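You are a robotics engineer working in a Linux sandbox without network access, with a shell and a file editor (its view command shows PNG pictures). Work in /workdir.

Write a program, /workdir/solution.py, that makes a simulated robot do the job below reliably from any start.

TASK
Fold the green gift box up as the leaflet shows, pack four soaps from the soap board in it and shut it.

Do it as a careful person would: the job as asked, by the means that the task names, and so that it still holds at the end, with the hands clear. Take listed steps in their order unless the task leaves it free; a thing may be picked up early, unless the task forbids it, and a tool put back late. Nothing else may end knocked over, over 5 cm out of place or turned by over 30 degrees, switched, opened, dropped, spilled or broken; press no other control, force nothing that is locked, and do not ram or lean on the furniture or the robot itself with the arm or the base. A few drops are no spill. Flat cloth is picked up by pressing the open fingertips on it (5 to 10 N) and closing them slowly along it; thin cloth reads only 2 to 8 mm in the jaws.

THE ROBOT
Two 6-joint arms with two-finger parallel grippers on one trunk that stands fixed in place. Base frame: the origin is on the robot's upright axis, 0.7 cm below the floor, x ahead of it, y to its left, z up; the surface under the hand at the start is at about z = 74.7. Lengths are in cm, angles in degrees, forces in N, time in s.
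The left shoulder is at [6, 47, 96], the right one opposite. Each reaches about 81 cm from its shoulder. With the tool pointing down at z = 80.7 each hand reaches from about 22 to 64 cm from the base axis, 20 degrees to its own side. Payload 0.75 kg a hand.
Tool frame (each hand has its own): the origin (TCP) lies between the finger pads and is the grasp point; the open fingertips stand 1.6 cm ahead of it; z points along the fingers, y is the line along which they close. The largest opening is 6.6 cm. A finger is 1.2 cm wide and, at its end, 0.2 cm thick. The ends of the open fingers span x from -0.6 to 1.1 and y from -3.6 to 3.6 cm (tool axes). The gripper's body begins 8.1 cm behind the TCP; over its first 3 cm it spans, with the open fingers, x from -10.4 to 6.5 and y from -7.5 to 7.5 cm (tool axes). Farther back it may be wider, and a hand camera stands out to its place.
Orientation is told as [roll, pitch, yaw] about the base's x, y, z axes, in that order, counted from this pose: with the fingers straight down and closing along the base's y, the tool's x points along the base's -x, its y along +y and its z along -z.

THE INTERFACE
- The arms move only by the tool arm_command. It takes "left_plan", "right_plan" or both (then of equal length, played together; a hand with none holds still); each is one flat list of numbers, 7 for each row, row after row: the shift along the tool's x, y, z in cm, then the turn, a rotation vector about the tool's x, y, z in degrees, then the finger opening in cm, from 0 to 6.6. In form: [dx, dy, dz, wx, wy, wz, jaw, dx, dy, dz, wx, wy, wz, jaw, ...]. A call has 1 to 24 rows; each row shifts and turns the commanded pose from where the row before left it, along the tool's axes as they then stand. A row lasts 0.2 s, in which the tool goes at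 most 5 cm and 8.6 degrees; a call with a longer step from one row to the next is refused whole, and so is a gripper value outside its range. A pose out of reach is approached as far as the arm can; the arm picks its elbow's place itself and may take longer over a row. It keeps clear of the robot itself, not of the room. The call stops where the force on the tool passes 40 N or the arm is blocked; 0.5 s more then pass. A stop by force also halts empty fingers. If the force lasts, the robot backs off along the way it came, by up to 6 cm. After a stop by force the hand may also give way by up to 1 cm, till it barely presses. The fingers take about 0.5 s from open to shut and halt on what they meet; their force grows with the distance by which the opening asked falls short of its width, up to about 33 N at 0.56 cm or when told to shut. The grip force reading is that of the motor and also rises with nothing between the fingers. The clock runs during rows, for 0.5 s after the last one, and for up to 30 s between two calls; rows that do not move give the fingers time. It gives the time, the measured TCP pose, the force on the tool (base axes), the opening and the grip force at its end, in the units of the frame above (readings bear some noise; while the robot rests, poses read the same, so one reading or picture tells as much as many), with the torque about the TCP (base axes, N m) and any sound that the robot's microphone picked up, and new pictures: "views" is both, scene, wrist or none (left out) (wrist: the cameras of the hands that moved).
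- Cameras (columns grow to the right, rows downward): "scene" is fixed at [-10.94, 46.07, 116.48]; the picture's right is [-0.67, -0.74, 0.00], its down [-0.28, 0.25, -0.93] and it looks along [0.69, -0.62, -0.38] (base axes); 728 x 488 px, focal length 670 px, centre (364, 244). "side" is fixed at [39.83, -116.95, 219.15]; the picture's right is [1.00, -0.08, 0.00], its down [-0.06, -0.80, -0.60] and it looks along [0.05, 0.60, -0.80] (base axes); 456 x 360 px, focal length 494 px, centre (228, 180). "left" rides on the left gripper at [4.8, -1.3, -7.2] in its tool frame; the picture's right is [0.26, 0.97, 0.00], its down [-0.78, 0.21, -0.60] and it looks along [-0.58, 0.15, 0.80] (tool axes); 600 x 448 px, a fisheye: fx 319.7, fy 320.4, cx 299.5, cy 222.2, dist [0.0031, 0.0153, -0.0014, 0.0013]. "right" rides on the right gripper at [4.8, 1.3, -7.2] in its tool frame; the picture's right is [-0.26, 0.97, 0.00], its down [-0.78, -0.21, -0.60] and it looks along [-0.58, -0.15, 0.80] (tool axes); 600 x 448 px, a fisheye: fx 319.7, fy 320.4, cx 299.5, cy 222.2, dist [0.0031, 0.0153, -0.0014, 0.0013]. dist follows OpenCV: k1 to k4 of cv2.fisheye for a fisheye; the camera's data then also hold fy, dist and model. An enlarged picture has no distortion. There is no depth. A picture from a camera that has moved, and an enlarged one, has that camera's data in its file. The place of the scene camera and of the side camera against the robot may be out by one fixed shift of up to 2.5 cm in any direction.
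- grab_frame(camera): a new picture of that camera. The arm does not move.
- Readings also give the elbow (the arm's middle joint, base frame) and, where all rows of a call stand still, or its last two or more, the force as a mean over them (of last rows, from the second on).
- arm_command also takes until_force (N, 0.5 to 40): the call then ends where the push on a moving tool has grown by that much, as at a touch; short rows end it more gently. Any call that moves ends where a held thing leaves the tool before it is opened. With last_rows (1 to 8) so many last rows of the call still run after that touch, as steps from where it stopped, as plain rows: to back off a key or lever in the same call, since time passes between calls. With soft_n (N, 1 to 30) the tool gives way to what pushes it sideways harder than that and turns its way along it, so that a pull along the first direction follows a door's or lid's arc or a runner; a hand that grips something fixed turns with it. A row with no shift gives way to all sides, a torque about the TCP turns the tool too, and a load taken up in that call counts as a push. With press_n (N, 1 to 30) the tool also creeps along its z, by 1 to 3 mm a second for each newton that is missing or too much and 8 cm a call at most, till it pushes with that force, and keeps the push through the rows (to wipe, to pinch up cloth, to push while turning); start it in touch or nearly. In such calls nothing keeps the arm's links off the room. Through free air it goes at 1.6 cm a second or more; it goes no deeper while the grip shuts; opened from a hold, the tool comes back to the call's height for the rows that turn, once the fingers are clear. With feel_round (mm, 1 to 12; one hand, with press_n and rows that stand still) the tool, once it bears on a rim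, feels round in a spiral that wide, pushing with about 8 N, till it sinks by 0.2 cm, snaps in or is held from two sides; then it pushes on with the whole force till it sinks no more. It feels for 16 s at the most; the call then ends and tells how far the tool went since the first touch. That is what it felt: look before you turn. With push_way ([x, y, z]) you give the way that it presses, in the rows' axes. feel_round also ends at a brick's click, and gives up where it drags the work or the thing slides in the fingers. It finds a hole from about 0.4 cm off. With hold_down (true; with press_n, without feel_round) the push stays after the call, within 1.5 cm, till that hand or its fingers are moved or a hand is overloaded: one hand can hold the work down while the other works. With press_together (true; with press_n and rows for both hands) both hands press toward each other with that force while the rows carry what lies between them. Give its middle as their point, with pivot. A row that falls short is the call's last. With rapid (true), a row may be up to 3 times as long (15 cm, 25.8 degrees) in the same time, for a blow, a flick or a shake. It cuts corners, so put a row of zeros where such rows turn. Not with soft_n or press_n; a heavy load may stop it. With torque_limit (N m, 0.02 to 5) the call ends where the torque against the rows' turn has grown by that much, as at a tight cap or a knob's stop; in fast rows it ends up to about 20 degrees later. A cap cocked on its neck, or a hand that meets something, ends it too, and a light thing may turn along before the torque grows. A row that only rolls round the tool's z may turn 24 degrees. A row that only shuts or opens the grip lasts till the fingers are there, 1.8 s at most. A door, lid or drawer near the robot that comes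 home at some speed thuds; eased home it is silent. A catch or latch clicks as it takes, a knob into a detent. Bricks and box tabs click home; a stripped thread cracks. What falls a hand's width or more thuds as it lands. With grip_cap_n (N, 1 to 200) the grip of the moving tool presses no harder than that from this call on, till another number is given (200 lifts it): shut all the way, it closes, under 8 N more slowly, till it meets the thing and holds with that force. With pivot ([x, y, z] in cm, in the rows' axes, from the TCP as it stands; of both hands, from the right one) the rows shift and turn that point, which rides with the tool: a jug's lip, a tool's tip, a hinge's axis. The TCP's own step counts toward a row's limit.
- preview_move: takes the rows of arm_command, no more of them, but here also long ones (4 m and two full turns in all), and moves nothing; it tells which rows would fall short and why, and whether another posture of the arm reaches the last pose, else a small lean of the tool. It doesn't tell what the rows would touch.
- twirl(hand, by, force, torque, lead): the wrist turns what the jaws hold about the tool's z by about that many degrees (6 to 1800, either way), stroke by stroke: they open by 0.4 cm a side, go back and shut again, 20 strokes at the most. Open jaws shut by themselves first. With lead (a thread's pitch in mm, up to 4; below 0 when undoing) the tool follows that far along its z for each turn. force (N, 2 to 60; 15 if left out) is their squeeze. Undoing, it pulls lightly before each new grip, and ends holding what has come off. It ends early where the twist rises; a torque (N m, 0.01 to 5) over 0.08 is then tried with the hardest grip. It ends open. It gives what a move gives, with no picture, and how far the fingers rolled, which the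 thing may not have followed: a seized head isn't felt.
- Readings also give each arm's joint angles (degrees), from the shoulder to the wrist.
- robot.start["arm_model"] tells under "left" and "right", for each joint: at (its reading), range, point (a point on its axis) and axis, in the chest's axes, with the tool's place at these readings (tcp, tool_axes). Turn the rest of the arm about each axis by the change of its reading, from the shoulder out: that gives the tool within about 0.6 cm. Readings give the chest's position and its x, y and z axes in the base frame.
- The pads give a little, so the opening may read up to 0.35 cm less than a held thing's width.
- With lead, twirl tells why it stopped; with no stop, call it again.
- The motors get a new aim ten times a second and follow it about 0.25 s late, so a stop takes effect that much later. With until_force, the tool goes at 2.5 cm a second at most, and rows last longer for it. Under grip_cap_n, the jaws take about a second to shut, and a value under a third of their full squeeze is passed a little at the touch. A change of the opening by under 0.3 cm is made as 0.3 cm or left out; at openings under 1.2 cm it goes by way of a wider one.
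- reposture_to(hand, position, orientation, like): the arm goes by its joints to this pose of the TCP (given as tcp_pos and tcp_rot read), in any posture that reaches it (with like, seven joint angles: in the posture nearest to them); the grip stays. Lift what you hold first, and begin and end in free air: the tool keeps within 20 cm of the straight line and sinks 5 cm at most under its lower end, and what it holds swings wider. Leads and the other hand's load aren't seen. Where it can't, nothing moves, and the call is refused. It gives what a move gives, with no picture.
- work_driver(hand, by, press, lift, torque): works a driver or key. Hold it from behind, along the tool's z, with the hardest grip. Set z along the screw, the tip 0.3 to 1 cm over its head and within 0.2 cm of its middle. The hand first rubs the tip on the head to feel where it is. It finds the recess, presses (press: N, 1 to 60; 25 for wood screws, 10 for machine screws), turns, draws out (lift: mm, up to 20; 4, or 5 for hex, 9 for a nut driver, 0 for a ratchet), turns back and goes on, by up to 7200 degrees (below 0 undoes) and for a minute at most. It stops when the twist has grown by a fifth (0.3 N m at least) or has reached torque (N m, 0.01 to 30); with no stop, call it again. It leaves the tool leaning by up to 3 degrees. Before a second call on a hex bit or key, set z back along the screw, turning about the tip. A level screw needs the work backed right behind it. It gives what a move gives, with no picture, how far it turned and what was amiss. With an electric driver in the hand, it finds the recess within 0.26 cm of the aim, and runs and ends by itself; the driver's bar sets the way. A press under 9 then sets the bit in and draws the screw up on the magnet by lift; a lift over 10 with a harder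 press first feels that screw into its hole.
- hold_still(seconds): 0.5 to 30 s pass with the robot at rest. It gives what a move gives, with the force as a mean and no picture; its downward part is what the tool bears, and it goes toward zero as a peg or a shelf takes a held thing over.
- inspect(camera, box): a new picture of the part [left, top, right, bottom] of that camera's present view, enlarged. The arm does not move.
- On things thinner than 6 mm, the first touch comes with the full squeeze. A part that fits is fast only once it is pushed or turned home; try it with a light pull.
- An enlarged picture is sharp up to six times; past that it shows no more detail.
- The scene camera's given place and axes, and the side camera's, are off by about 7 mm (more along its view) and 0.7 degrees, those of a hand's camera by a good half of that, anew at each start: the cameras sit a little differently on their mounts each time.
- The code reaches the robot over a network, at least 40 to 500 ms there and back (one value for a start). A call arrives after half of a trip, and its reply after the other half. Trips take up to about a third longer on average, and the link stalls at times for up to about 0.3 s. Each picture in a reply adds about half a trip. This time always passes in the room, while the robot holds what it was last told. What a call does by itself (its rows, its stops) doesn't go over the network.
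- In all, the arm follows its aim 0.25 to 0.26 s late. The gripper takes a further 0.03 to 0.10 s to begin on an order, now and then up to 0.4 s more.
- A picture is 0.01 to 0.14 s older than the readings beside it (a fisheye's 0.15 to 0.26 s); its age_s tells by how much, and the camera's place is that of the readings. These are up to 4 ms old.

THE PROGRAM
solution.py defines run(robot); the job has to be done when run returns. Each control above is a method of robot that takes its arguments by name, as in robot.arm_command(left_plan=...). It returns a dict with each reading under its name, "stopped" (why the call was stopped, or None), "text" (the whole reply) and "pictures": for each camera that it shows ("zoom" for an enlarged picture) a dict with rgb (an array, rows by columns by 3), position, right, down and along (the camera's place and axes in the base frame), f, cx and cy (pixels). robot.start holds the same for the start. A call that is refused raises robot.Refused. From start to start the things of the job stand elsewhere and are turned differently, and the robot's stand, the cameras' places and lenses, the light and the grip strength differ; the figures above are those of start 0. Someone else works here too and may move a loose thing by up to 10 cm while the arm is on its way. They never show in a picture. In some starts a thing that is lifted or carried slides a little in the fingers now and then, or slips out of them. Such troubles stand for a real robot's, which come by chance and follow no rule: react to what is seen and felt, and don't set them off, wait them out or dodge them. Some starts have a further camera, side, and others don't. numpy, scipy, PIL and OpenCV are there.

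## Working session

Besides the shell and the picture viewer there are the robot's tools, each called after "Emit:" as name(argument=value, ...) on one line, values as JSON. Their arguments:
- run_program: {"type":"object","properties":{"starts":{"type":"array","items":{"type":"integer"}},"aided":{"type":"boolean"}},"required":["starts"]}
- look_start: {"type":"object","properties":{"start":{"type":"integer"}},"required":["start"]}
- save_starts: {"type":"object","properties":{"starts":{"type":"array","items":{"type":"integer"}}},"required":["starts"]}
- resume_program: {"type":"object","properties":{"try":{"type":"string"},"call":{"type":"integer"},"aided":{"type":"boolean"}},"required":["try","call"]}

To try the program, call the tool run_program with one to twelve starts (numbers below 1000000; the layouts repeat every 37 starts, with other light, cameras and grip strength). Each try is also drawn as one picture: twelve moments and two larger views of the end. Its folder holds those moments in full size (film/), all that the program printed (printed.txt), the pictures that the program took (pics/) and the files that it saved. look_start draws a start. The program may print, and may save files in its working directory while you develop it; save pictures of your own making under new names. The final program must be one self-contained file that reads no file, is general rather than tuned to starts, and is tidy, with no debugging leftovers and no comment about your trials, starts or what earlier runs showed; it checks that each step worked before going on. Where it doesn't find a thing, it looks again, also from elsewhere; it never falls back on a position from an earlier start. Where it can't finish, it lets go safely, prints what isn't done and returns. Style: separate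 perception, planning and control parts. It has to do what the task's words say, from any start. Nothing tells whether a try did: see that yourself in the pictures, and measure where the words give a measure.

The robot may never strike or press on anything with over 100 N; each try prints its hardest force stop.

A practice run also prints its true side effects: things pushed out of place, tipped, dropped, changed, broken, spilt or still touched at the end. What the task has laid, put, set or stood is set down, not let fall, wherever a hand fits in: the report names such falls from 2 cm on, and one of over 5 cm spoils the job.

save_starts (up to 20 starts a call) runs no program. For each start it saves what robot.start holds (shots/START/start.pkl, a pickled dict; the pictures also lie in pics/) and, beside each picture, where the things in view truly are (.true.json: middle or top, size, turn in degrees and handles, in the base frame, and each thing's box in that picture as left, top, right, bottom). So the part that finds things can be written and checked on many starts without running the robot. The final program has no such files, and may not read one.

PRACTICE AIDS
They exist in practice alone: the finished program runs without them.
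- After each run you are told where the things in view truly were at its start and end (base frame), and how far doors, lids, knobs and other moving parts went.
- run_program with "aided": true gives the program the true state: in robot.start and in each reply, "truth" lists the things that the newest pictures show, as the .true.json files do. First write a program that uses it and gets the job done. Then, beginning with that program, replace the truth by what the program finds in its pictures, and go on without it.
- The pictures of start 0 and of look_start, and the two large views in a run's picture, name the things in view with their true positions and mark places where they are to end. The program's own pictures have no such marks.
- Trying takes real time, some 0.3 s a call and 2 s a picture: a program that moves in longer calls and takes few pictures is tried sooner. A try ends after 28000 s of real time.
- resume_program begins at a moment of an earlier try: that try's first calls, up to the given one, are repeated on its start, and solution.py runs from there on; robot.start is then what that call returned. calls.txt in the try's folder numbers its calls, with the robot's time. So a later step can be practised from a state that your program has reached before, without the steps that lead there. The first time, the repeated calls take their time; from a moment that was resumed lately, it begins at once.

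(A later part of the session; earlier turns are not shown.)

```bash
cd /workdir && cat src/65_cell.py
```

```text
# ======================================================================================
# Control: looking, getting about and bringing the box within reach
# ======================================================================================

class GiveUp(Exception):
    """The job cannot be finished."""


class Failed(GiveUp):
    """A step has been tried and has not worked."""


class Moved(Upset):
    """The box has been found elsewhere than the plan had it."""


OVERHEAD = 106
OVERVIEWS = [(32, 40, 30), (32, 30, 0), (30, 28, -70), (34, 12, -20), (28, 12, 80)]
WORK_AREA = np.array(list(product(range(20, 65, 2), range(-45, 46, 2), (75,))))


def overhead(hand, x=30, y=46, yaw=0):
    s = OUTWARD[hand]
    return Way(pose(turn(EZ * s * yaw) @ DOWN, (x, s * y, OVERHEAD)), WIDE)


class Cell:
    """The robot, with what it knows of the table and the box."""

    def __init__(self, robot):
        self.driver = Driver(robot)
        self.arms = self.driver.arms
        self.box = self.room = self.planner = None
        self.unsure, self.fast = {}, ()
        self.engaged = []

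    def fixed_views(self):
        return [self.driver.view(name) for name in self.driver.cameras if name not in HANDS]

    def view_from(self, hand, ways):
        self.driver.move(hand, ways, 4, touching=False)
        return self.driver.view(hand)

    def overview(self):
        """Views of the whole table: from both hands high above it, and from each fixed camera when the arms hide least."""
        views, fixed = [], []
        for hand in HANDS:
            views += [self.view_from(hand, [overhead(hand, *place)]) for place in OVERVIEWS]
            fixed.append(self.fixed_views())
            self.driver.move(hand, [overhead(hand)], 4, touching=False)
        return views + [min(same, key=lambda view: is_dark(view.colours(view.project(WORK_AREA))).sum())
                        for same in zip(self.fixed_views(), *fixed)]

    def views_of(self, targets, *wishes):
        """Views of some points from all round, by both hands."""
        views = []
        for hand in HANDS:
            for T in self.planner.vantages(hand, self.driver.cameras[hand].mount, self.card(), targets, *wishes):
                views.append(self.view_from(hand, self.route(hand, Way(T, WIDE))))
            self.park(hand)
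        return views

    def chart(self, views):
        table, (top, heights) = self.box.frame[2, 3] - CARD / 2, map_table(views, self.box)
        for soap in find_soaps(views, Room(table, top, heights), self.box):
            heights = with_soap(heights, soap)
        self.room = Room(table, top, heights)
        self.planner = Planner(self.room, {hand: arm.kin for hand, arm in self.arms.items()})

    def survey(self):
        """Find the blank, calibrate cameras and arms on it and map the table."""
        for hand in sorted(HANDS, key=lambda hand: -abs(self.arms[hand].pose[1, 3])):
            x, y, _ = self.arms[hand].pose[:3, 3]
            self.driver.move(hand, [overhead(hand, min(x, 34), y * OUTWARD[hand]), overhead(hand)], 4, touching=False)
        views = self.views = self.overview()
        self.box = find_blank(views, (45, 0, 74.5), 45)
        if self.box is None:
            raise Upset("no blank in sight")
        self.chart(views)
        views += self.views_of(apply(self.box.frame, list(product((-8, 0, 8), (-24, -12, 0, 12), (0,)))), (15, 33), 9, 10)
        views += self.fixed_views()
        blank = find_blank(views, self.box.frame[:3, 3], 12)
        if blank is None or sum(disagrees(view, blank) for view in views) > 1:
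            raise Upset("the blank has been moved")
        self.box = blank
        self.chart(views)
        for camera in self.driver.cameras.values():
            camera.settle()

    def card(self):
        """Points wherever there may be card."""
        guesses = [{c: low + (high - low) * t for c, (low, high) in self.unsure.items()} for t in np.linspace(0, 1, 9)]
        return np.vstack([self.box.surface(1.5), *[self.box.folded(folds).surface(2.5) for folds in guesses if folds]])

    def route(self, hand, goal):
        other = self.arms[other_hand(hand)]
        things = np.vstack([self.card(), hand_skin(other.way), thickened(other.kin.skeleton(other.joints), 5)])
        return self.planner.route(hand, self.arms[hand].way, goal, things)

    def travel(self, hand, goal):
        self.driver.move(hand, self.route(hand, goal), 4, touching=False)

    def park(self, hand):
        if hand not in self.engaged and separation(self.arms[hand].pose, overhead(hand).pose)[0] > 3:
            self.travel(hand, overhead(hand))

    def expect(self, crease, likely, low, high):
        """Note the angles at which a crease may be found at the next look."""
        self.box = self.box.folded({crease: likely})
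        self.unsure[crease] = low, high

    def look(self, *hands, more=()):
        """Find the box again, by the fixed cameras and those of these hands."""
        box = track_box([*more, *self.fixed_views(), *map(self.driver.view, hands)], self.box, self.unsure, self.fast)
        if box is None:
            raise Upset("the box is not as expected")
        self.box, self.unsure = box, {}

    def look_again(self, hand):
        """Make sure that the box still lies where the plan has it."""
        before = self.box.frame
        self.look(hand)
        if np.dot(separation(before, self.box.frame), [1, 0.25]) > 2.5:
            raise Moved

    def look_pinned(self, hand):
        """Read the creases of a box that the other hand holds in its place; the arms may hide most of it."""
        frame = self.box.frame
        with suppress(Upset):
            self.look(hand)
        self.box, self.unsure = self.box.placed(frame), {}

    def look_around(self):
        self.look(more=self.views_of(self.box.surface(6), (24, 36), 20, 3))

    def look_for_soaps(self):
        self.let_go()
        views = self.overview() + self.views_of(apply(self.box.frame, [EZ]), (22, 30), 16, 2, 0.93)
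        self.look(more=views[-2:])
        return find_soaps(views, self.room, self.box)

    def see_soap(self, hand, soap, most):
        """A soap as a hand's camera finds it from close above, no farther than this from where it was."""
        seen, evidence = fit_soap(soap_votes_beside([self.driver.view(hand)], self.box), soap)
        if evidence < 0.15 or np.dot(separation(seen.frame, soap.frame), [1, 0.1]) > most:
            raise Upset("a soap is not where it should be")
        return seen

    def let_go(self):
        while self.engaged:
            self.driver.back_off(self.engaged.pop())
        for hand in sorted(HANDS, key=lambda hand: -self.arms[hand].pose[2, 3]):
            with suppress(Upset):
                self.park(hand)

    def recover(self):
        """Let go of everything and find the box anew."""
        for attempt in range(4):
            self.let_go()
            if attempt:
                self.unsure = {**{c: (max(0, a - 45), a + 30) for c, a in self.box.folds.items() if a > 4}, **self.unsure}
            with suppress(Upset):
                return self.look_around()
        raise GiveUp("the box cannot be made out")

    def phases(self, move):
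        return placed_phases(self.box.frame, move.stroke(self.box.placed(np.eye(4)), **move.choice))

    def begin(self, move, pinned=False):
        """Bring a hand to a stroke's start, look again from there unless the box is pinned, and give the stroke's phases."""
        self.park(other_hand(move.hand))
        self.travel(move.hand, self.phases(move)[0].ways[0])
        if not pinned:
            self.look_again(move.hand)
        self.engaged.append(move.hand)
        return self.phases(move)

    def finish(self, hand, phases):
        """Play the last phases of a stroke."""
        self.driver.play(hand, phases)
        self.engaged.remove(hand)

    def prepare(self, plans):
        """The moves of the best of the plans; the box is first slid to where one of them fits."""
        for attempt in range(7):
            value, moves = self.planner.choose(plans, self.box.frame)
            if value > 1 - attempt / 7:
                return moves
            best, path = self.planner.station(plans, self.box)
            if best < value + 0.3 or len(path) < 2 or not self.slide(path):
                break
        value, moves = self.planner.choose(plans, self.box.frame)
        if value <= 0:
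            raise GiveUp("the hands have no room")
        return moves

    def slide(self, path):
        """Slide the box along the start of a path, if the hands can."""
        moves, frames = self.planner.leg(self.box, path, drag_plans(self.box))
        if not moves:
            return False
        endings = {}
        for move in moves:
            phases = self.begin(move)
            self.driver.play(move.hand, phases[:2])
            endings[move.hand] = phases[2:]
        motions = [frame @ inverse(frames[0]) for frame in frames]
        self.driver.follow({hand: dragging(self.arms[hand].way, motions) for hand in endings}, 0.8)
        self.box = self.box.placed(motions[-1] @ self.box.frame)
        for hand, phases in endings.items():
            self.finish(hand, placed_phases(motions[-1], phases))
        self.look(*endings)
        return True
```

```bash
cd /workdir && cat src/70_job.py
```

```text
# ======================================================================================
# The job
# ======================================================================================

class Job:
    """The steps of the leaflet, each repeated until the cameras show that it has worked."""

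    def __init__(self, robot):
        self.cell = Cell(robot)
        self.driver = self.cell.driver
        self.slots, self.loose, self.served, self.idle_rounds = [], [], set(), 0

    @property
    def folds(self):
        return self.cell.box.folds

    def steps(self):
        """What there is to do, in its order: a description, a method and its arguments."""
        return [("find the blank", self.survey),
                *[("raise the sides", self.bend, ("side", s), 172, 83, 72) for s in (1, -1)],
                *[("fold the ears in", self.fold_ear, ("ear", s, t)) for t in (1, -1) for s in (1, -1)],
                ("crease the inner wall", self.bend, "inner", 72, 24, 18),
                ("roll the front wall over and lock it", self.lock_front),
                ("crease the lid's flap", self.bend, "flap", 114, 48, 35),
                *[("fold the lid's wings", self.bend, ("wing", s), 176, 89, 84) for s in (1, -1)],
                ("raise the back wall", self.fold_back),
                ("pack the soaps", self.pack),
                ("shut the lid", self.shut_lid)]

    def achieve(self, done, plans, act, attempts):
        """Plan and act until a condition holds."""
        for _ in range(attempts):
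            try:
                if done():
                    return
                act(*self.cell.prepare(plans(self.cell.box)))
            except Upset as upset:
                if isinstance(upset, Moved) and not self.cell.unsure:
                    self.cell.let_go()
                else:
                    self.cell.recover()
        if not done():
            raise Failed("it did not work")

    def work_crease(self, name, wanted, least, plans, act):
        """Bring a crease to the least angle that will do, and then twice try for the one wanted."""
        for goal, attempts in ((least, 12), (wanted, 2), (least, 3)):
            with suppress(Failed):
                self.achieve(lambda: self.folds[name] >= goal, plans, act, attempts)
        if self.folds[name] < least:
            raise Failed("the card does not stay folded")

    def survey(self):
        for _ in range(3):
            with suppress(Upset):
                return self.cell.survey()
        raise GiveUp("it is not to be seen")

    def hold(self, move, force=None):
        """Pin the card down; gives the phases that let it go."""
        phases = self.cell.begin(move)
        self.driver.play(move.hand, phases[:2])
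        if force:
            self.driver.bear_down(move.hand, force)
        return phases[2:]

    def bend(self, name, top, wanted, least):
        def act(move):
            phases, angle = self.cell.begin(move), self.folds[name]
            self.cell.expect(name, angle + 18 if angle < 28 else wanted + 4, max(0, angle - 12), min(112, 35 + 2.5 * angle))
            for panel in PANELS.values():
                if panel.parent == name and angle > 40:
                    self.cell.expect(panel.name, self.folds[panel.name], -45, 12)
            self.cell.finish(move.hand, phases)
            self.cell.look(move.hand)

        self.work_crease(name, wanted, least, lambda box: bend_plans(box, name, top), act)

    def fold_ear(self, name, wanted=81):
        def act(holder, swing):
            release = self.hold(holder, 10)
            phases = self.cell.begin(swing)
            self.cell.expect(name, 86, -45, 110)
            self.cell.finish(swing.hand, phases)
            self.cell.finish(holder.hand, release)
            self.cell.look(*HANDS)

        self.work_crease(name, wanted, 70, lambda box: ear_plans(box, name), act)

    def roll_over(self, holder, roll):
        """Raise the front wall against the holder and turn the inner wall over; gives the phases that let go."""
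        cell, driver = self.cell, self.driver
        release = self.hold(holder, 22)
        rolling = cell.begin(roll)
        driver.play(roll.hand, rolling[:1])
        driver.accompany(roll.hand, rolling[1], pushing(cell.arms[holder.hand].way, 6 * cell.box.frame[:3, 1]))
        if cell.arms[roll.hand].height_above_way() > 1.3:
            raise Upset("the finger has slipped off the inner wall")
        driver.bear_down(holder.hand, 21)
        cell.box = cell.box.folded({crease: max(angle, self.folds[crease]) for crease, angle in RAISED.items()})
        cell.expect("front", 83, 66, 94)
        cell.look(*HANDS)
        rolling = cell.phases(roll)
        driver.play(roll.hand, rolling[2:3])
        cell.box = cell.box.folded(ROLLED)
        cell.finish(holder.hand, release)
        if cell.arms[roll.hand].height_above_way() > 1.2:
            raise Upset("the inner wall has not turned over")
        return rolling[3:]

    def latch(self, holder, roll, squeeze, press):
        """Roll the front wall, close its two layers and push on its ridge until both tabs click home."""
        cell, driver = self.cell, self.driver
        enough = driver.clicks + 2
        try:
            release = self.roll_over(holder, roll)
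            squeezing = cell.begin(squeeze)
            driver.play(squeeze.hand, squeezing[:2])
            cell.finish(roll.hand, release)
            release, inward = self.hold(press, 20), pose(None, -0.6 * cell.box.frame[:3, 1])
            driver.accompany(squeeze.hand, squeezing[2], moved(inward, cell.arms[press.hand].way))
            cell.box = cell.box.folded(LOCKED)
            for force in (24, 27, 30, 32, 32, 32):
                if driver.clicks < enough:
                    driver.bear_down(press.hand, force)
                    driver.pinch(squeeze.hand, 1.08 if force > 24 else WIDE)
            cell.finish(press.hand, placed_phases(inward, release))
            cell.finish(squeeze.hand, squeezing[3:])
        finally:
            if driver.clicks < enough:
                for crease, angle in SPRUNG.items():
                    cell.expect(crease, angle, 0, 96)
        cell.look(*HANDS)

    def lock_front(self):
        for s in (1, -1):
            self.fold_ear(("ear", s, 1), 74)
        self.achieve(lambda: sum(self.folds[crease] for crease in SPRUNG) > 245, front_plans, self.latch, 7)
        self.cell.box, self.cell.fast = self.cell.box.folded(LOCKED), tuple(LOCKED)

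    def fold_back(self):
        def start(holder, raising):
            release = self.hold(holder, 18)
            phases = self.cell.begin(raising)
            self.cell.expect("back", 14, 0, 45)
            self.cell.finish(raising.hand, phases)
            self.cell.finish(holder.hand, release)
            self.cell.look(*HANDS)

        def push(holder, pusher):
            release = self.hold(holder, 18)
            phases = self.cell.begin(pusher, pinned=True)
            self.cell.expect("back", 45, 9, 75)
            self.cell.expect("lid", 2, -6, 24)
            self.cell.finish(pusher.hand, phases)
            self.cell.finish(holder.hand, release)
            self.cell.look(*HANDS)

        self.achieve(lambda: self.folds["back"] > 8, raise_plans, start, 4)
        self.achieve(lambda: self.folds["back"] > 34, back_plans, push, 3)

    def pick_up(self, soap, hand, choice):
        """Take a soap; gives the frame at which it lay."""
        cell, phases = self.cell, grasp(soap, **choice)
        cell.park(other_hand(hand))
        cell.travel(hand, moved(soap.frame, phases[0].ways[0]))
        soap = cell.see_soap(hand, soap, 3)
        cell.engaged.append(hand)
        self.driver.play(hand, placed_phases(soap.frame, phases[:1]))
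        soap = cell.see_soap(hand, soap, 1.5)
        phases, arm = placed_phases(soap.frame, phases), cell.arms[hand]
        for phase in phases[1:4]:
            self.driver.play(hand, [phase])
            if arm.force[2] > 7 and arm.pose[2, 3] > phases[3].ways[0].pose[2, 3] + 1:
                raise Upset("a finger has come down on something")
        if not -0.6 < arm.gap - soap.size[1] < (1.1 if "skew" in choice else 0.6):
            raise Upset("the soap is not held as it should be")
        self.driver.carrying = True
        self.driver.play(hand, phases[4:])
        return soap.frame

    def put_down(self, soap, hand, choice):
        *_, (held,), (above,) = (phase.ways for phase in placed_phases(soap.frame, grasp(soap, **choice)))
        self.cell.travel(hand, above)
        self.driver.move(hand, [raised(held, 2.5), held, held, held], 1)
        if self.cell.arms[hand].height_above_way() > 1.3:
            self.driver.move(hand, [above], 1.5)
            raise Upset("something is in the soap's way")
        self.driver.carrying = False
        loose = held._replace(jaw=soap.size[1] + 0.85)
        self.cell.finish(hand, [Phase([loose]), Phase([raised(loose, CARRY)], 1, touching=False)])

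    def carry(self, soap, carry, into_box):
        """Take a soap to a place, or back if something is amiss; gives it as it then lies."""
        cell, (hand, place, choice), before = self.cell, carry, self.cell.box.frame
        origin = self.pick_up(soap, hand, choice)
        try:
            if into_box:
                cell.travel(hand, moved(place, grasp(soap, **choice)[-1].ways[-1]))
                cell.look_again(hand)
            soap = soap.placed(cell.box.frame @ inverse(before) @ place)
            self.put_down(soap, hand, choice)
        except Upset:
            if self.driver.carrying:
                self.put_down(soap.placed(origin), hand, choice)
            raise
        return soap

    def pack(self):
        def done():
            self.slots, self.loose = sort_soaps(self.cell.look_for_soaps(), self.cell.box, self.served)
            return not self.slots

        def act(*_):
            packed = 0
            for k, (soap, slot) in enumerate(zip(self.loose, self.slots)):
                vacated = [s.frame for s in self.loose[:k] if separation(s.frame, self.cell.box.frame)[0] > 15]
                carries = self.cell.planner.carries(soap, slot, self.cell.box, self.loose[k + 1:], vacated)
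                for carry in carries:
                    soap = self.carry(soap, carry, carry is carries[-1])
                if carries:
                    self.served.add(slot)
                    packed += 1
            if not packed:
                self.idle_rounds += 1
            if self.idle_rounds > 2:
                raise GiveUp("no soap is in sight and within reach")

        self.achieve(done, packing_plans, act, 12)

    def tuck_lid(self, holder, push, cup, curl, tuck, press):
        """Bring the lid over, lead its flap in behind the front wall and press it down."""
        cell, driver = self.cell, self.driver
        release = self.hold(holder, 15)
        if self.folds["lid"] < 16:
            phases = cell.begin(push, pinned=True)
            cell.expect("back", 45, 20, 90)
            cell.expect("lid", 24, 0, 60)
            cell.finish(push.hand, phases)
            cell.look_pinned(push.hand)
        try:
            cupping = cell.begin(cup, pinned=True)
            driver.play(cup.hand, cupping[:2])
            cell.box = cell.box.folded(HALF_SHUT)
            cell.expect("lid", 61, 40, 76)
            cell.finish(holder.hand, release)
            cell.finish(curl.hand, cell.begin(curl))
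            cell.expect("lid", 59, 40, 76)
            cell.expect("flap", 64, 30, 80)
            tucking = cell.begin(tuck)
            driver.play(tuck.hand, tucking[:2])
            driver.follow({tuck.hand: tucking[2].ways, cup.hand: cupping[2].ways}, 0.4)
            caught = cell.arms[tuck.hand].height_above_way() > 1.2
            cell.finish(tuck.hand, tucking[3:])
            if caught:
                raise Upset("the flap has caught on the front wall")
            driver.play(cup.hand, cupping[3:4])
            cell.box = cell.box.folded(SHUT)
            release = self.hold(press)
            driver.wait(8)
            cell.finish(cup.hand, cupping[4:])
            cell.park(cup.hand)
            cell.finish(press.hand, release)
        finally:
            for crease, least in (("back", 25), ("lid", 9), ("flap", 20)):
                cell.expect(crease, 88, least, 93)
        cell.let_go()
        cell.look_around()

    def shut_lid(self):
        def press_home(press):
            release = self.hold(press)
            self.driver.wait(15)
            self.cell.finish(press.hand, release)
            self.cell.expect("lid", 88, 50, 93)
            self.cell.look_around()

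        def closure():
            return self.folds["back"] + self.folds["lid"]

        self.achieve(lambda: closure() > 160, lid_plans, self.tuck_lid, 5)
        self.achieve(lambda: closure() > 168, closing_plans, press_home, 3)


def run(robot):
    job = Job(robot)
    steps = job.steps()
    try:
        while steps:
            steps[0][1](*steps[0][2:])
            steps.pop(0)
    except (GiveUp, Upset, robot.Refused) as reason:
        print(f"Could not {steps[0][0]}: {reason}. Not done: {', '.join(dict.fromkeys(step[0] for step in steps))}.")
    if job.cell.planner:
        job.cell.let_go()
```

```bash
cd /workdir && cat src/45_strokes.py
```

```text
# ======================================================================================
# Planning: strokes (each gives the phases of one hand's motion, in the box's frame)
# ======================================================================================

CARRY = 7.5


def ahead(v, z, u=0.0):
    return np.array([u, v, z])


def pin(box, point, force, lean, heading, spin, jaw=0.0):
    """Hold the card down with the fingertips."""
    R = leaning([cosd(heading), sind(heading), 0], lean) @ turn(EZ * (heading + spin)) @ DOWN
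    on = touch(R, np.add(point, EZ * 0.25), 0, jaw)
    return [Phase([raised(on, 9), raised(on, 1.5)], touching=False),
            Phase([on, touch(R, np.add(point, EZ * 0.25), 0, jaw, -EZ * force)]),
            Phase([on, withdrawn(raised(on, 1), 10)])]


def lift(box, name, top, flip, lean, along=0.0):
    """Bend a panel up with one hand: one fingertip pins the card inside the crease, the other raises the edge.

    Card springs back, so it takes three strokes: two that pinch the edge and one that
    pushes the face, and this one goes on to the angle top and stays there for a while.
    A light push inward keeps the pinning fingertip from sliding.
    The hand turns upright before it leaves, which frees a fingertip that has dug in.
    """
    panel, angle = PANELS[name], box.folds[name]
    width = ((panel.corners - panel.pivot[:2]) @ panel.outward[:2]).max()
    span = width * cosd(angle)
    roomy = max(WIDE - 0.8 - span, (WIDE - span) / 2)
    inset = min(roomy + 0.5 * (angle > 55), 0.45 if name == "inner" else width - 0.6)
    start, force = (-2.6, 20) if angle < 5 else (-1, 16 if angle < 25 else 12)
    level = turn(panel.outward * lean) @ upright(flip * panel.outward)
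    grip_height = width * sind(angle - start) - inset * sind(start)

    def slope(tilt):
        return np.degrees(np.arcsin(min(1, (grip_height + inset * sind(tilt)) / width)))

    def gap(tilt):
        return min(WIDE, width * cosd(slope(tilt)) + inset * cosd(tilt))

    def way(tilt, jaw=WIDE, height=0.0, push=0.0, squeeze=0.0, inside=inset):
        point = panel.pivot + panel.axis * along - panel.outward * inside + EZ * (0.1 + height + 0.6 * abs(sind(lean)))
        return touch(turn(panel.axis * tilt) @ level, point, -flip, min(WIDE, jaw), -EZ * push, squeeze)

    end = max([8] + [tilt for tilt in range(45) if tilt + slope(tilt) <= top])
    if angle > 40:
        start = 1
    entry, tilts = min(inset, roomy - 0.5 * (angle > 25)), np.linspace(start, end, 8)
    phases = [Phase([way(start, height=8, inside=entry), way(start, height=max(1.2, grip_height - 1.5), inside=entry),
                     way(start, height=0.9)], touching=False),
              Phase([way(start), way(start, push=force)])]
    if angle > 40:
        phases += [Phase([way(t, gap(t) + 0.2, push=force) for t in tilts], grip=8)]
    else:
        phases += [Phase([way(start, gap(start), push=force, squeeze=s) for s in (0, 0.7)], grip=9),
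                   Phase([pushing(way(t, gap(t), push=force, squeeze=1), -0.2 * force * panel.outward) for t in tilts[1:]])]
    if top > 135 and slope(end) > 48:
        left = 180 - min(top, 132 + np.degrees(np.arcsin(0.7 * inset / width)))
        jaw = (inset * sind(left) - CARD / 2) / sind(end + left)
        phases += [Phase([way(end, jaw + more, push=8) for more in (0.8, 0, 0)], 0.3, 20, pause=7)]
    else:
        phases += [Phase([way(end, gap(end) + 0.4, push=5)], 0.2)]
    return phases + [Phase([way(end, phases[-1].ways[-1].jaw, push=1), way(end, push=1)], 0.25),
                     Phase([way(t, push=3) for t in np.linspace(end, 8, 5)], 1),
                     Phase([way(8, height=1), way(5, height=8)], touching=False)]


def swing_ear(box, name, flip, lean):
    """Take an ear by its faces from above, bend it far in, wait, and bring it back square."""
    _, s, t = name
    start, side = box.folds[name], box.folds["side", s]

    def way(angle, jaw=0.0):
        def ear_pose(ahead_by):
            return box.folded({name: angle, ("side", s): max(side, min(88, side + ahead_by + (angle - start) / 3))}).poses[name]
        grasp = np.c_[np.cross(flip * EZ, -s * EX), flip * EZ, -s * EX]
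        R = ear_pose(14)[:3, :3] @ turn(EZ * lean * s * t) @ grasp
        return touch(R, apply(ear_pose(0), [s * 12.6, t * 11.3, 0]), 0, jaw)

    loose = way(91, 2.5)
    return [Phase([withdrawn(way(start, 4), 8), way(start, 4)], touching=False),
            Phase([way(start)], grip=15),
            Phase([way(a) for a in np.linspace(start, 152, 20)], pause=7),
            Phase([way(a) for a in np.linspace(152, 91, 9)]),
            Phase([loose]),
            Phase([withdrawn(loose, 8)], touching=False)]


def roll_front(box, u, flip, ease):
    """Raise the front wall by its bent inner wall, then turn the inner wall over with the upper finger.

    A wall that has been rolled before and has sprung back is raised and kept up by the lower finger instead.
    """
    def way(v, z, jaw=0.0, force=(0, 0, 0), lean=42):
        return touch(leaning(EY, lean) @ upright(flip * EY), ahead(v, z, u), -flip, jaw, force)

    def over(angle, radius):
        v, z = np.interp(angle, [60, 90], [8.6, 8.25]) - radius * sind(angle), 6.1 + radius * cosd(angle)
        return way(v, z, (8.5 + 0.04 * z - v) / (cosd(42) + 0.04 * sind(42)), -EZ * min(7, (angle - 60) / 3))

    def arc(elevation, jaw):
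        radius, along = np.interp(elevation, [8, 45, 108], [10.2, 7.7, 8.2]), ahead(-sind(elevation), cosd(elevation))
        return way(FRONT_Y + radius * cosd(elevation), radius * sind(elevation), jaw, 4 * along,
                   42 - ease * max(0, 1 - elevation / 50))

    edge = FRONT_Y + WALL + 6.3 * cosd(min(40, box.folds["inner"])) + 1
    approach = [way(edge + 1, 8, lean=42 - ease), way(edge, 1, lean=42 - ease)]
    rising = [arc(elevation, np.interp(elevation, [44, 85], [0, 6])) for elevation in np.linspace(8, 104, 12)] + [arc(108, 4.6)]
    turning = [over(angle, 3.7) for angle in (60, 70, 80, 90, 100, 112, 112)]
    if box.folds["top"] + box.folds["inner"] > 70:
        v, z = FRONT_Y - 3.4 + 5.2 * cosd(box.folds["front"]), 3.1 + 5.0 * sind(box.folds["front"])
        approach, rising = [way(v + 7, z + 6, 4.6), way(v + 4.5, z, 4.6)], [way(v, z, 4.6), rising[-1]]
        turning = [over(angle, 2.3) for angle in (80, 90, 100, 112, 112)]
    end = Way(*turning[-1][:2])
    clear = moved(shift(0, 0.4, 3.5), end._replace(jaw=end.jaw + 0.6))
    return [Phase(approach, touching=False),
            Phase(rising, 1),
            Phase(turning, 0.25),
            Phase([end, clear, withdrawn(clear, 5)], 1)]


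def squeeze_front(box, u, flip, lean):
    """Straddle the half-turned inner wall and the front wall, and bring them together."""
    R = leaning(EX * u, lean) @ upright(flip * EY)

    def way(angle, force=None, more=0.0):
        radius = np.interp(angle, [130, 170], [3.8, 4.7])
        v = np.interp(angle, [120, 180], [8.3, 7.3]) - radius * sind(angle)
        outer = np.interp(angle, [120, 160], [8.8, 8.4])
        push = 5 + 14 * sind(angle) if force is None else force
        return touch(R, ahead(v, 6 + radius * cosd(angle), u), -flip, outer - v + more, -EZ * push)

    near, loose = way(110, 0, 1.2), way(180, 0)._replace(jaw=WIDE)
    return [Phase([raised(near, 7), raised(near, 1.5)], touching=False),
            Phase([near, way(115, 6, 0.3), way(125, 12), way(125, 12)], 0.4, 40),
            Phase([way(a) for a in (132, 140, 148, 156, 164, 172, 180, 180)], 0.3),
            Phase([way(180, 0), loose, loose, raised(loose, 9)])]


def press_ridge(box, u, flip, lean, force):
    """Press on the ridge of the front wall with the back of a finger."""
    R = leaning(EY, lean) @ upright(flip * EY)
    tip = ahead(7.6, 6.2, u) - 1.3 * ahead(sind(lean + 27), cosd(lean + 27))
    on = touch(R, tip)
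    return [Phase([withdrawn(raised(on, 4), 4), raised(on, 1.5)], touching=False),
            Phase([on, touch(R, tip, force=-EZ * force)]),
            Phase([on, moved(shift(0, 0.6, 1.4), on), moved(shift(0, 5.5, 3), on)])]


def raise_back(box, s, flip, lean):
    """Lift the lid by one of its wings, which starts the back wall's crease."""
    def way(angle, jaw=0.0, force=0.0):
        R = leaning(EY, 0.6 * angle - 15 - lean) @ leaning(-s * EX, 14) @ upright(flip * EX)
        point = apply(box.folded({"back": angle}).poses["lid"], [s * (WING_X - 0.4), -22.3, 2.4])
        return touch(R, point, 0, jaw, force * ahead(sind(angle - 20), cosd(angle - 20)))

    start, loose = box.folds["back"], way(32, 4.5)
    return [Phase([withdrawn(way(start, 5), 7), way(start, 5)], touching=False),
            Phase([way(start)], grip=7),
            Phase([way(a, force=4) for a in np.linspace(start, 56, 10)], 1.5, pause=3),
            Phase([way(a) for a in np.linspace(56, 32, 4)]),
            Phase([loose]),
            Phase([withdrawn(loose, 8)], touching=False)]


def behind_lid(box, back, lid, radius, distance):
    return apply(box.folded({"back": back, "lid": lid}).poses["lid"], [0, -FRONT_Y - WALL - radius, -distance])


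def push_lid(box, states, spin):
    """Push the lid from behind through these angles of back wall and lid; the last ones let it come back."""
    def way(back, lid, distance=0.35):
        R = leaning(-EY, np.interp(back + lid, [90, 170], [45, 20])) @ turn(EZ * spin) @ DOWN
        return touch(R, behind_lid(box, back, lid, 13, distance))

    now = box.folds["back"], box.folds["lid"]
    peak = int(np.argmax(np.sum(states, 1)))
    before = moved(shift(y=-6 if sum(now) < 30 else -4), way(*now, 2.35))
    after = moved(shift(y=-3), way(*states[-1], 2.35))
    return [Phase([raised(before, 9), before], touching=False),
            Phase([way(*now)] + [way(*state) for state in states[:peak + 1] if sum(state) > sum(now)], 1.2, pause=4),
            Phase([way(*state) for state in states[peak + 1:]] + [after], 1.5)]


def cup_lid(box, flip):
    """Hold the lid half shut with one finger while the other backs the back wall, then follow it down."""
    def way(back, lid, distance=0.2, force=8.0):
        tip = behind_lid(box, back, lid, 4.5, distance)
        _, v, z = tip - ahead(-8.35, 4.2)
        lean = 45 if lid < 50 else min(45, atand(z, v))
        push = force * (back > 80) * ahead(sind(back + lid), cosd(back + lid))
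        return touch(leaning(-EY, lean) @ upright(flip * EY), tip, flip, 5.4 if lid < 57 else v / cosd(lean), push)

    back, lid = min(box.folds["back"], 70), min(box.folds["lid"], 45)
    before, end = way(back, lid, 2.2), way(90, 86, force=0)
    return [Phase([moved(shift(0, -4, 4), before), before], touching=False),
            Phase([way(back, lid), way(70, lid + 4), way(89, lid + 6), way(89, 50), way(89, 58), way(89, 58)], 0.8),
            Phase([way(89, a) for a in (62, 67, 73, 78)], 0.5),
            Phase([way(89, 80), way(90, 86, force=5), way(90, 86, force=5)], 0.5),
            Phase([end, moved(shift(0, -3, 9), end)])]


def curl_flap(box, flip, lean):
    """Bend the flap of the half-shut lid by its edge; a push on its face would only bring the lid down."""
    R = leaning(EY, 25 + lean) @ upright(flip * EX)

    def way(lid, flap, distance=0.7, force=3.0):
        edge = apply(box.folded({"back": 89, "lid": lid, "flap": flap}).poses["flap"], [0, FLAP_Y - 4.5, 0])
        return touch(R, edge + ahead(distance - 2 * sind(lean + 5), -2), 0, 3, -EY * force)

    now, end = (min(box.folds["lid"], 72), min(box.folds["flap"], 70)), (53, 114)
    before = way(*now, 3, 0)
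    return [Phase([moved(shift(0, 1.5, 4), before), before], touching=False),
            Phase([way(*state) for state in np.linspace(now, end, 8)], 0.4, pause=3),
            Phase([way(*state, force=0) for state in np.linspace(end, (58, 60), 5)] + [way(58, 60, 4, 0)], 1)]


def tuck_flap(box, flip, lean):
    """Bend the flap of the half-shut lid in and lead it behind the inner wall."""
    R = leaning(EY, 45 + lean) @ upright(flip * EX)

    def way(v, z):
        return touch(R, ahead(v, z), 0, 3)

    def on_flap(lid, flap, distance=0.4, force=6.0):
        radius = np.interp(lid, [68, 76], [3.5, 2.8])
        pose_of_flap = box.folded({"back": 89, "lid": lid, "flap": flap}).poses["flap"]
        return touch(R, apply(pose_of_flap, [0, FLAP_Y - radius, -distance]), 0, 3, force * ahead(-1, -0.3))

    lid, flap = np.clip(box.folds["lid"], 56, 68), min(box.folds["flap"], 100)
    return [Phase([way(15, 14), on_flap(lid, flap, 4, 0), on_flap(lid, flap, 1.8, 0)], touching=False),
            Phase([on_flap(lid, flap, force=0)] + [on_flap(lid, a) for a in (*np.linspace(flap, 104, 6)[1:], 104)], 0.4),
            Phase([on_flap(a, 104) for a in (68, 72, 76, 76)], 0.4),
            Phase([way(9, 7.2), way(14, 12)], 1)]


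def grasp(soap, flip, lean, skew=0, cant=0):
    """Take a soap across its middle; skew and cant are for one that is hard to reach. Played backwards, this sets it down."""
    R = turn(EZ * skew) @ turn(EX * cant) @ turn(EY * lean) @ upright(flip * EY)
    height = 0.6 + 0.6 * abs(sind(lean)) + 0.8 * abs(sind(cant))
    held, wide = (touch(R, EZ * height, 0, jaw) for jaw in (0, WIDE if skew else soap.size[1] + 1.6))
    return [Phase([withdrawn(raised(wide, 2.5), 6), raised(wide, 2.5)], touching=False),
            Phase([raised(wide, 2.5), raised(wide, 0.7), raised(wide, 0.7)], 1),
            Phase([wide], 1),
            Phase([held], grip=12),
            Phase([raised(held, CARRY)], 1.5)]


def set_down(box, slot, flip, lean):
    frame = box.frame @ shift(*slot, CARD / 2)
    return placed_phases(frame, grasp(Soap(frame, SOAP), flip, lean))


def dragging(hold, motions):
    """Waypoints that take a hold along these motions, pulling against the friction that its own push makes."""
    ways = [moved(motion, hold) for motion in motions]
    if not hold.wrench.any():
        return [raised(way, 0.25) for way in ways] + ways[-1:]
    pull = unit(ways[-1].pose[:3, 3] - hold.pose[:3, 3]) * -0.35 * hold.wrench[2]
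    return [pushing(way, pull) for way in ways + ways[-1:]] + ways[-1:] * 2


def drag_wall(box, name, along, flip, lean):
    """Take a standing wall by its faces."""
    panel, T = PANELS[name], box.poses[name]
    R = T[:3, :3] @ turn(EZ * lean) @ turn(panel.axis * -90) @ upright(flip * panel.outward)
    held = touch(R, apply(T, panel.pivot + panel.axis * along + panel.outward * 3.3))
    loose = held._replace(jaw=4)
    return [Phase([withdrawn(loose, 8), loose], touching=False),
            Phase([held], grip=12),
            Phase([loose]),
            Phase([withdrawn(loose, 8)], touching=False)]
```

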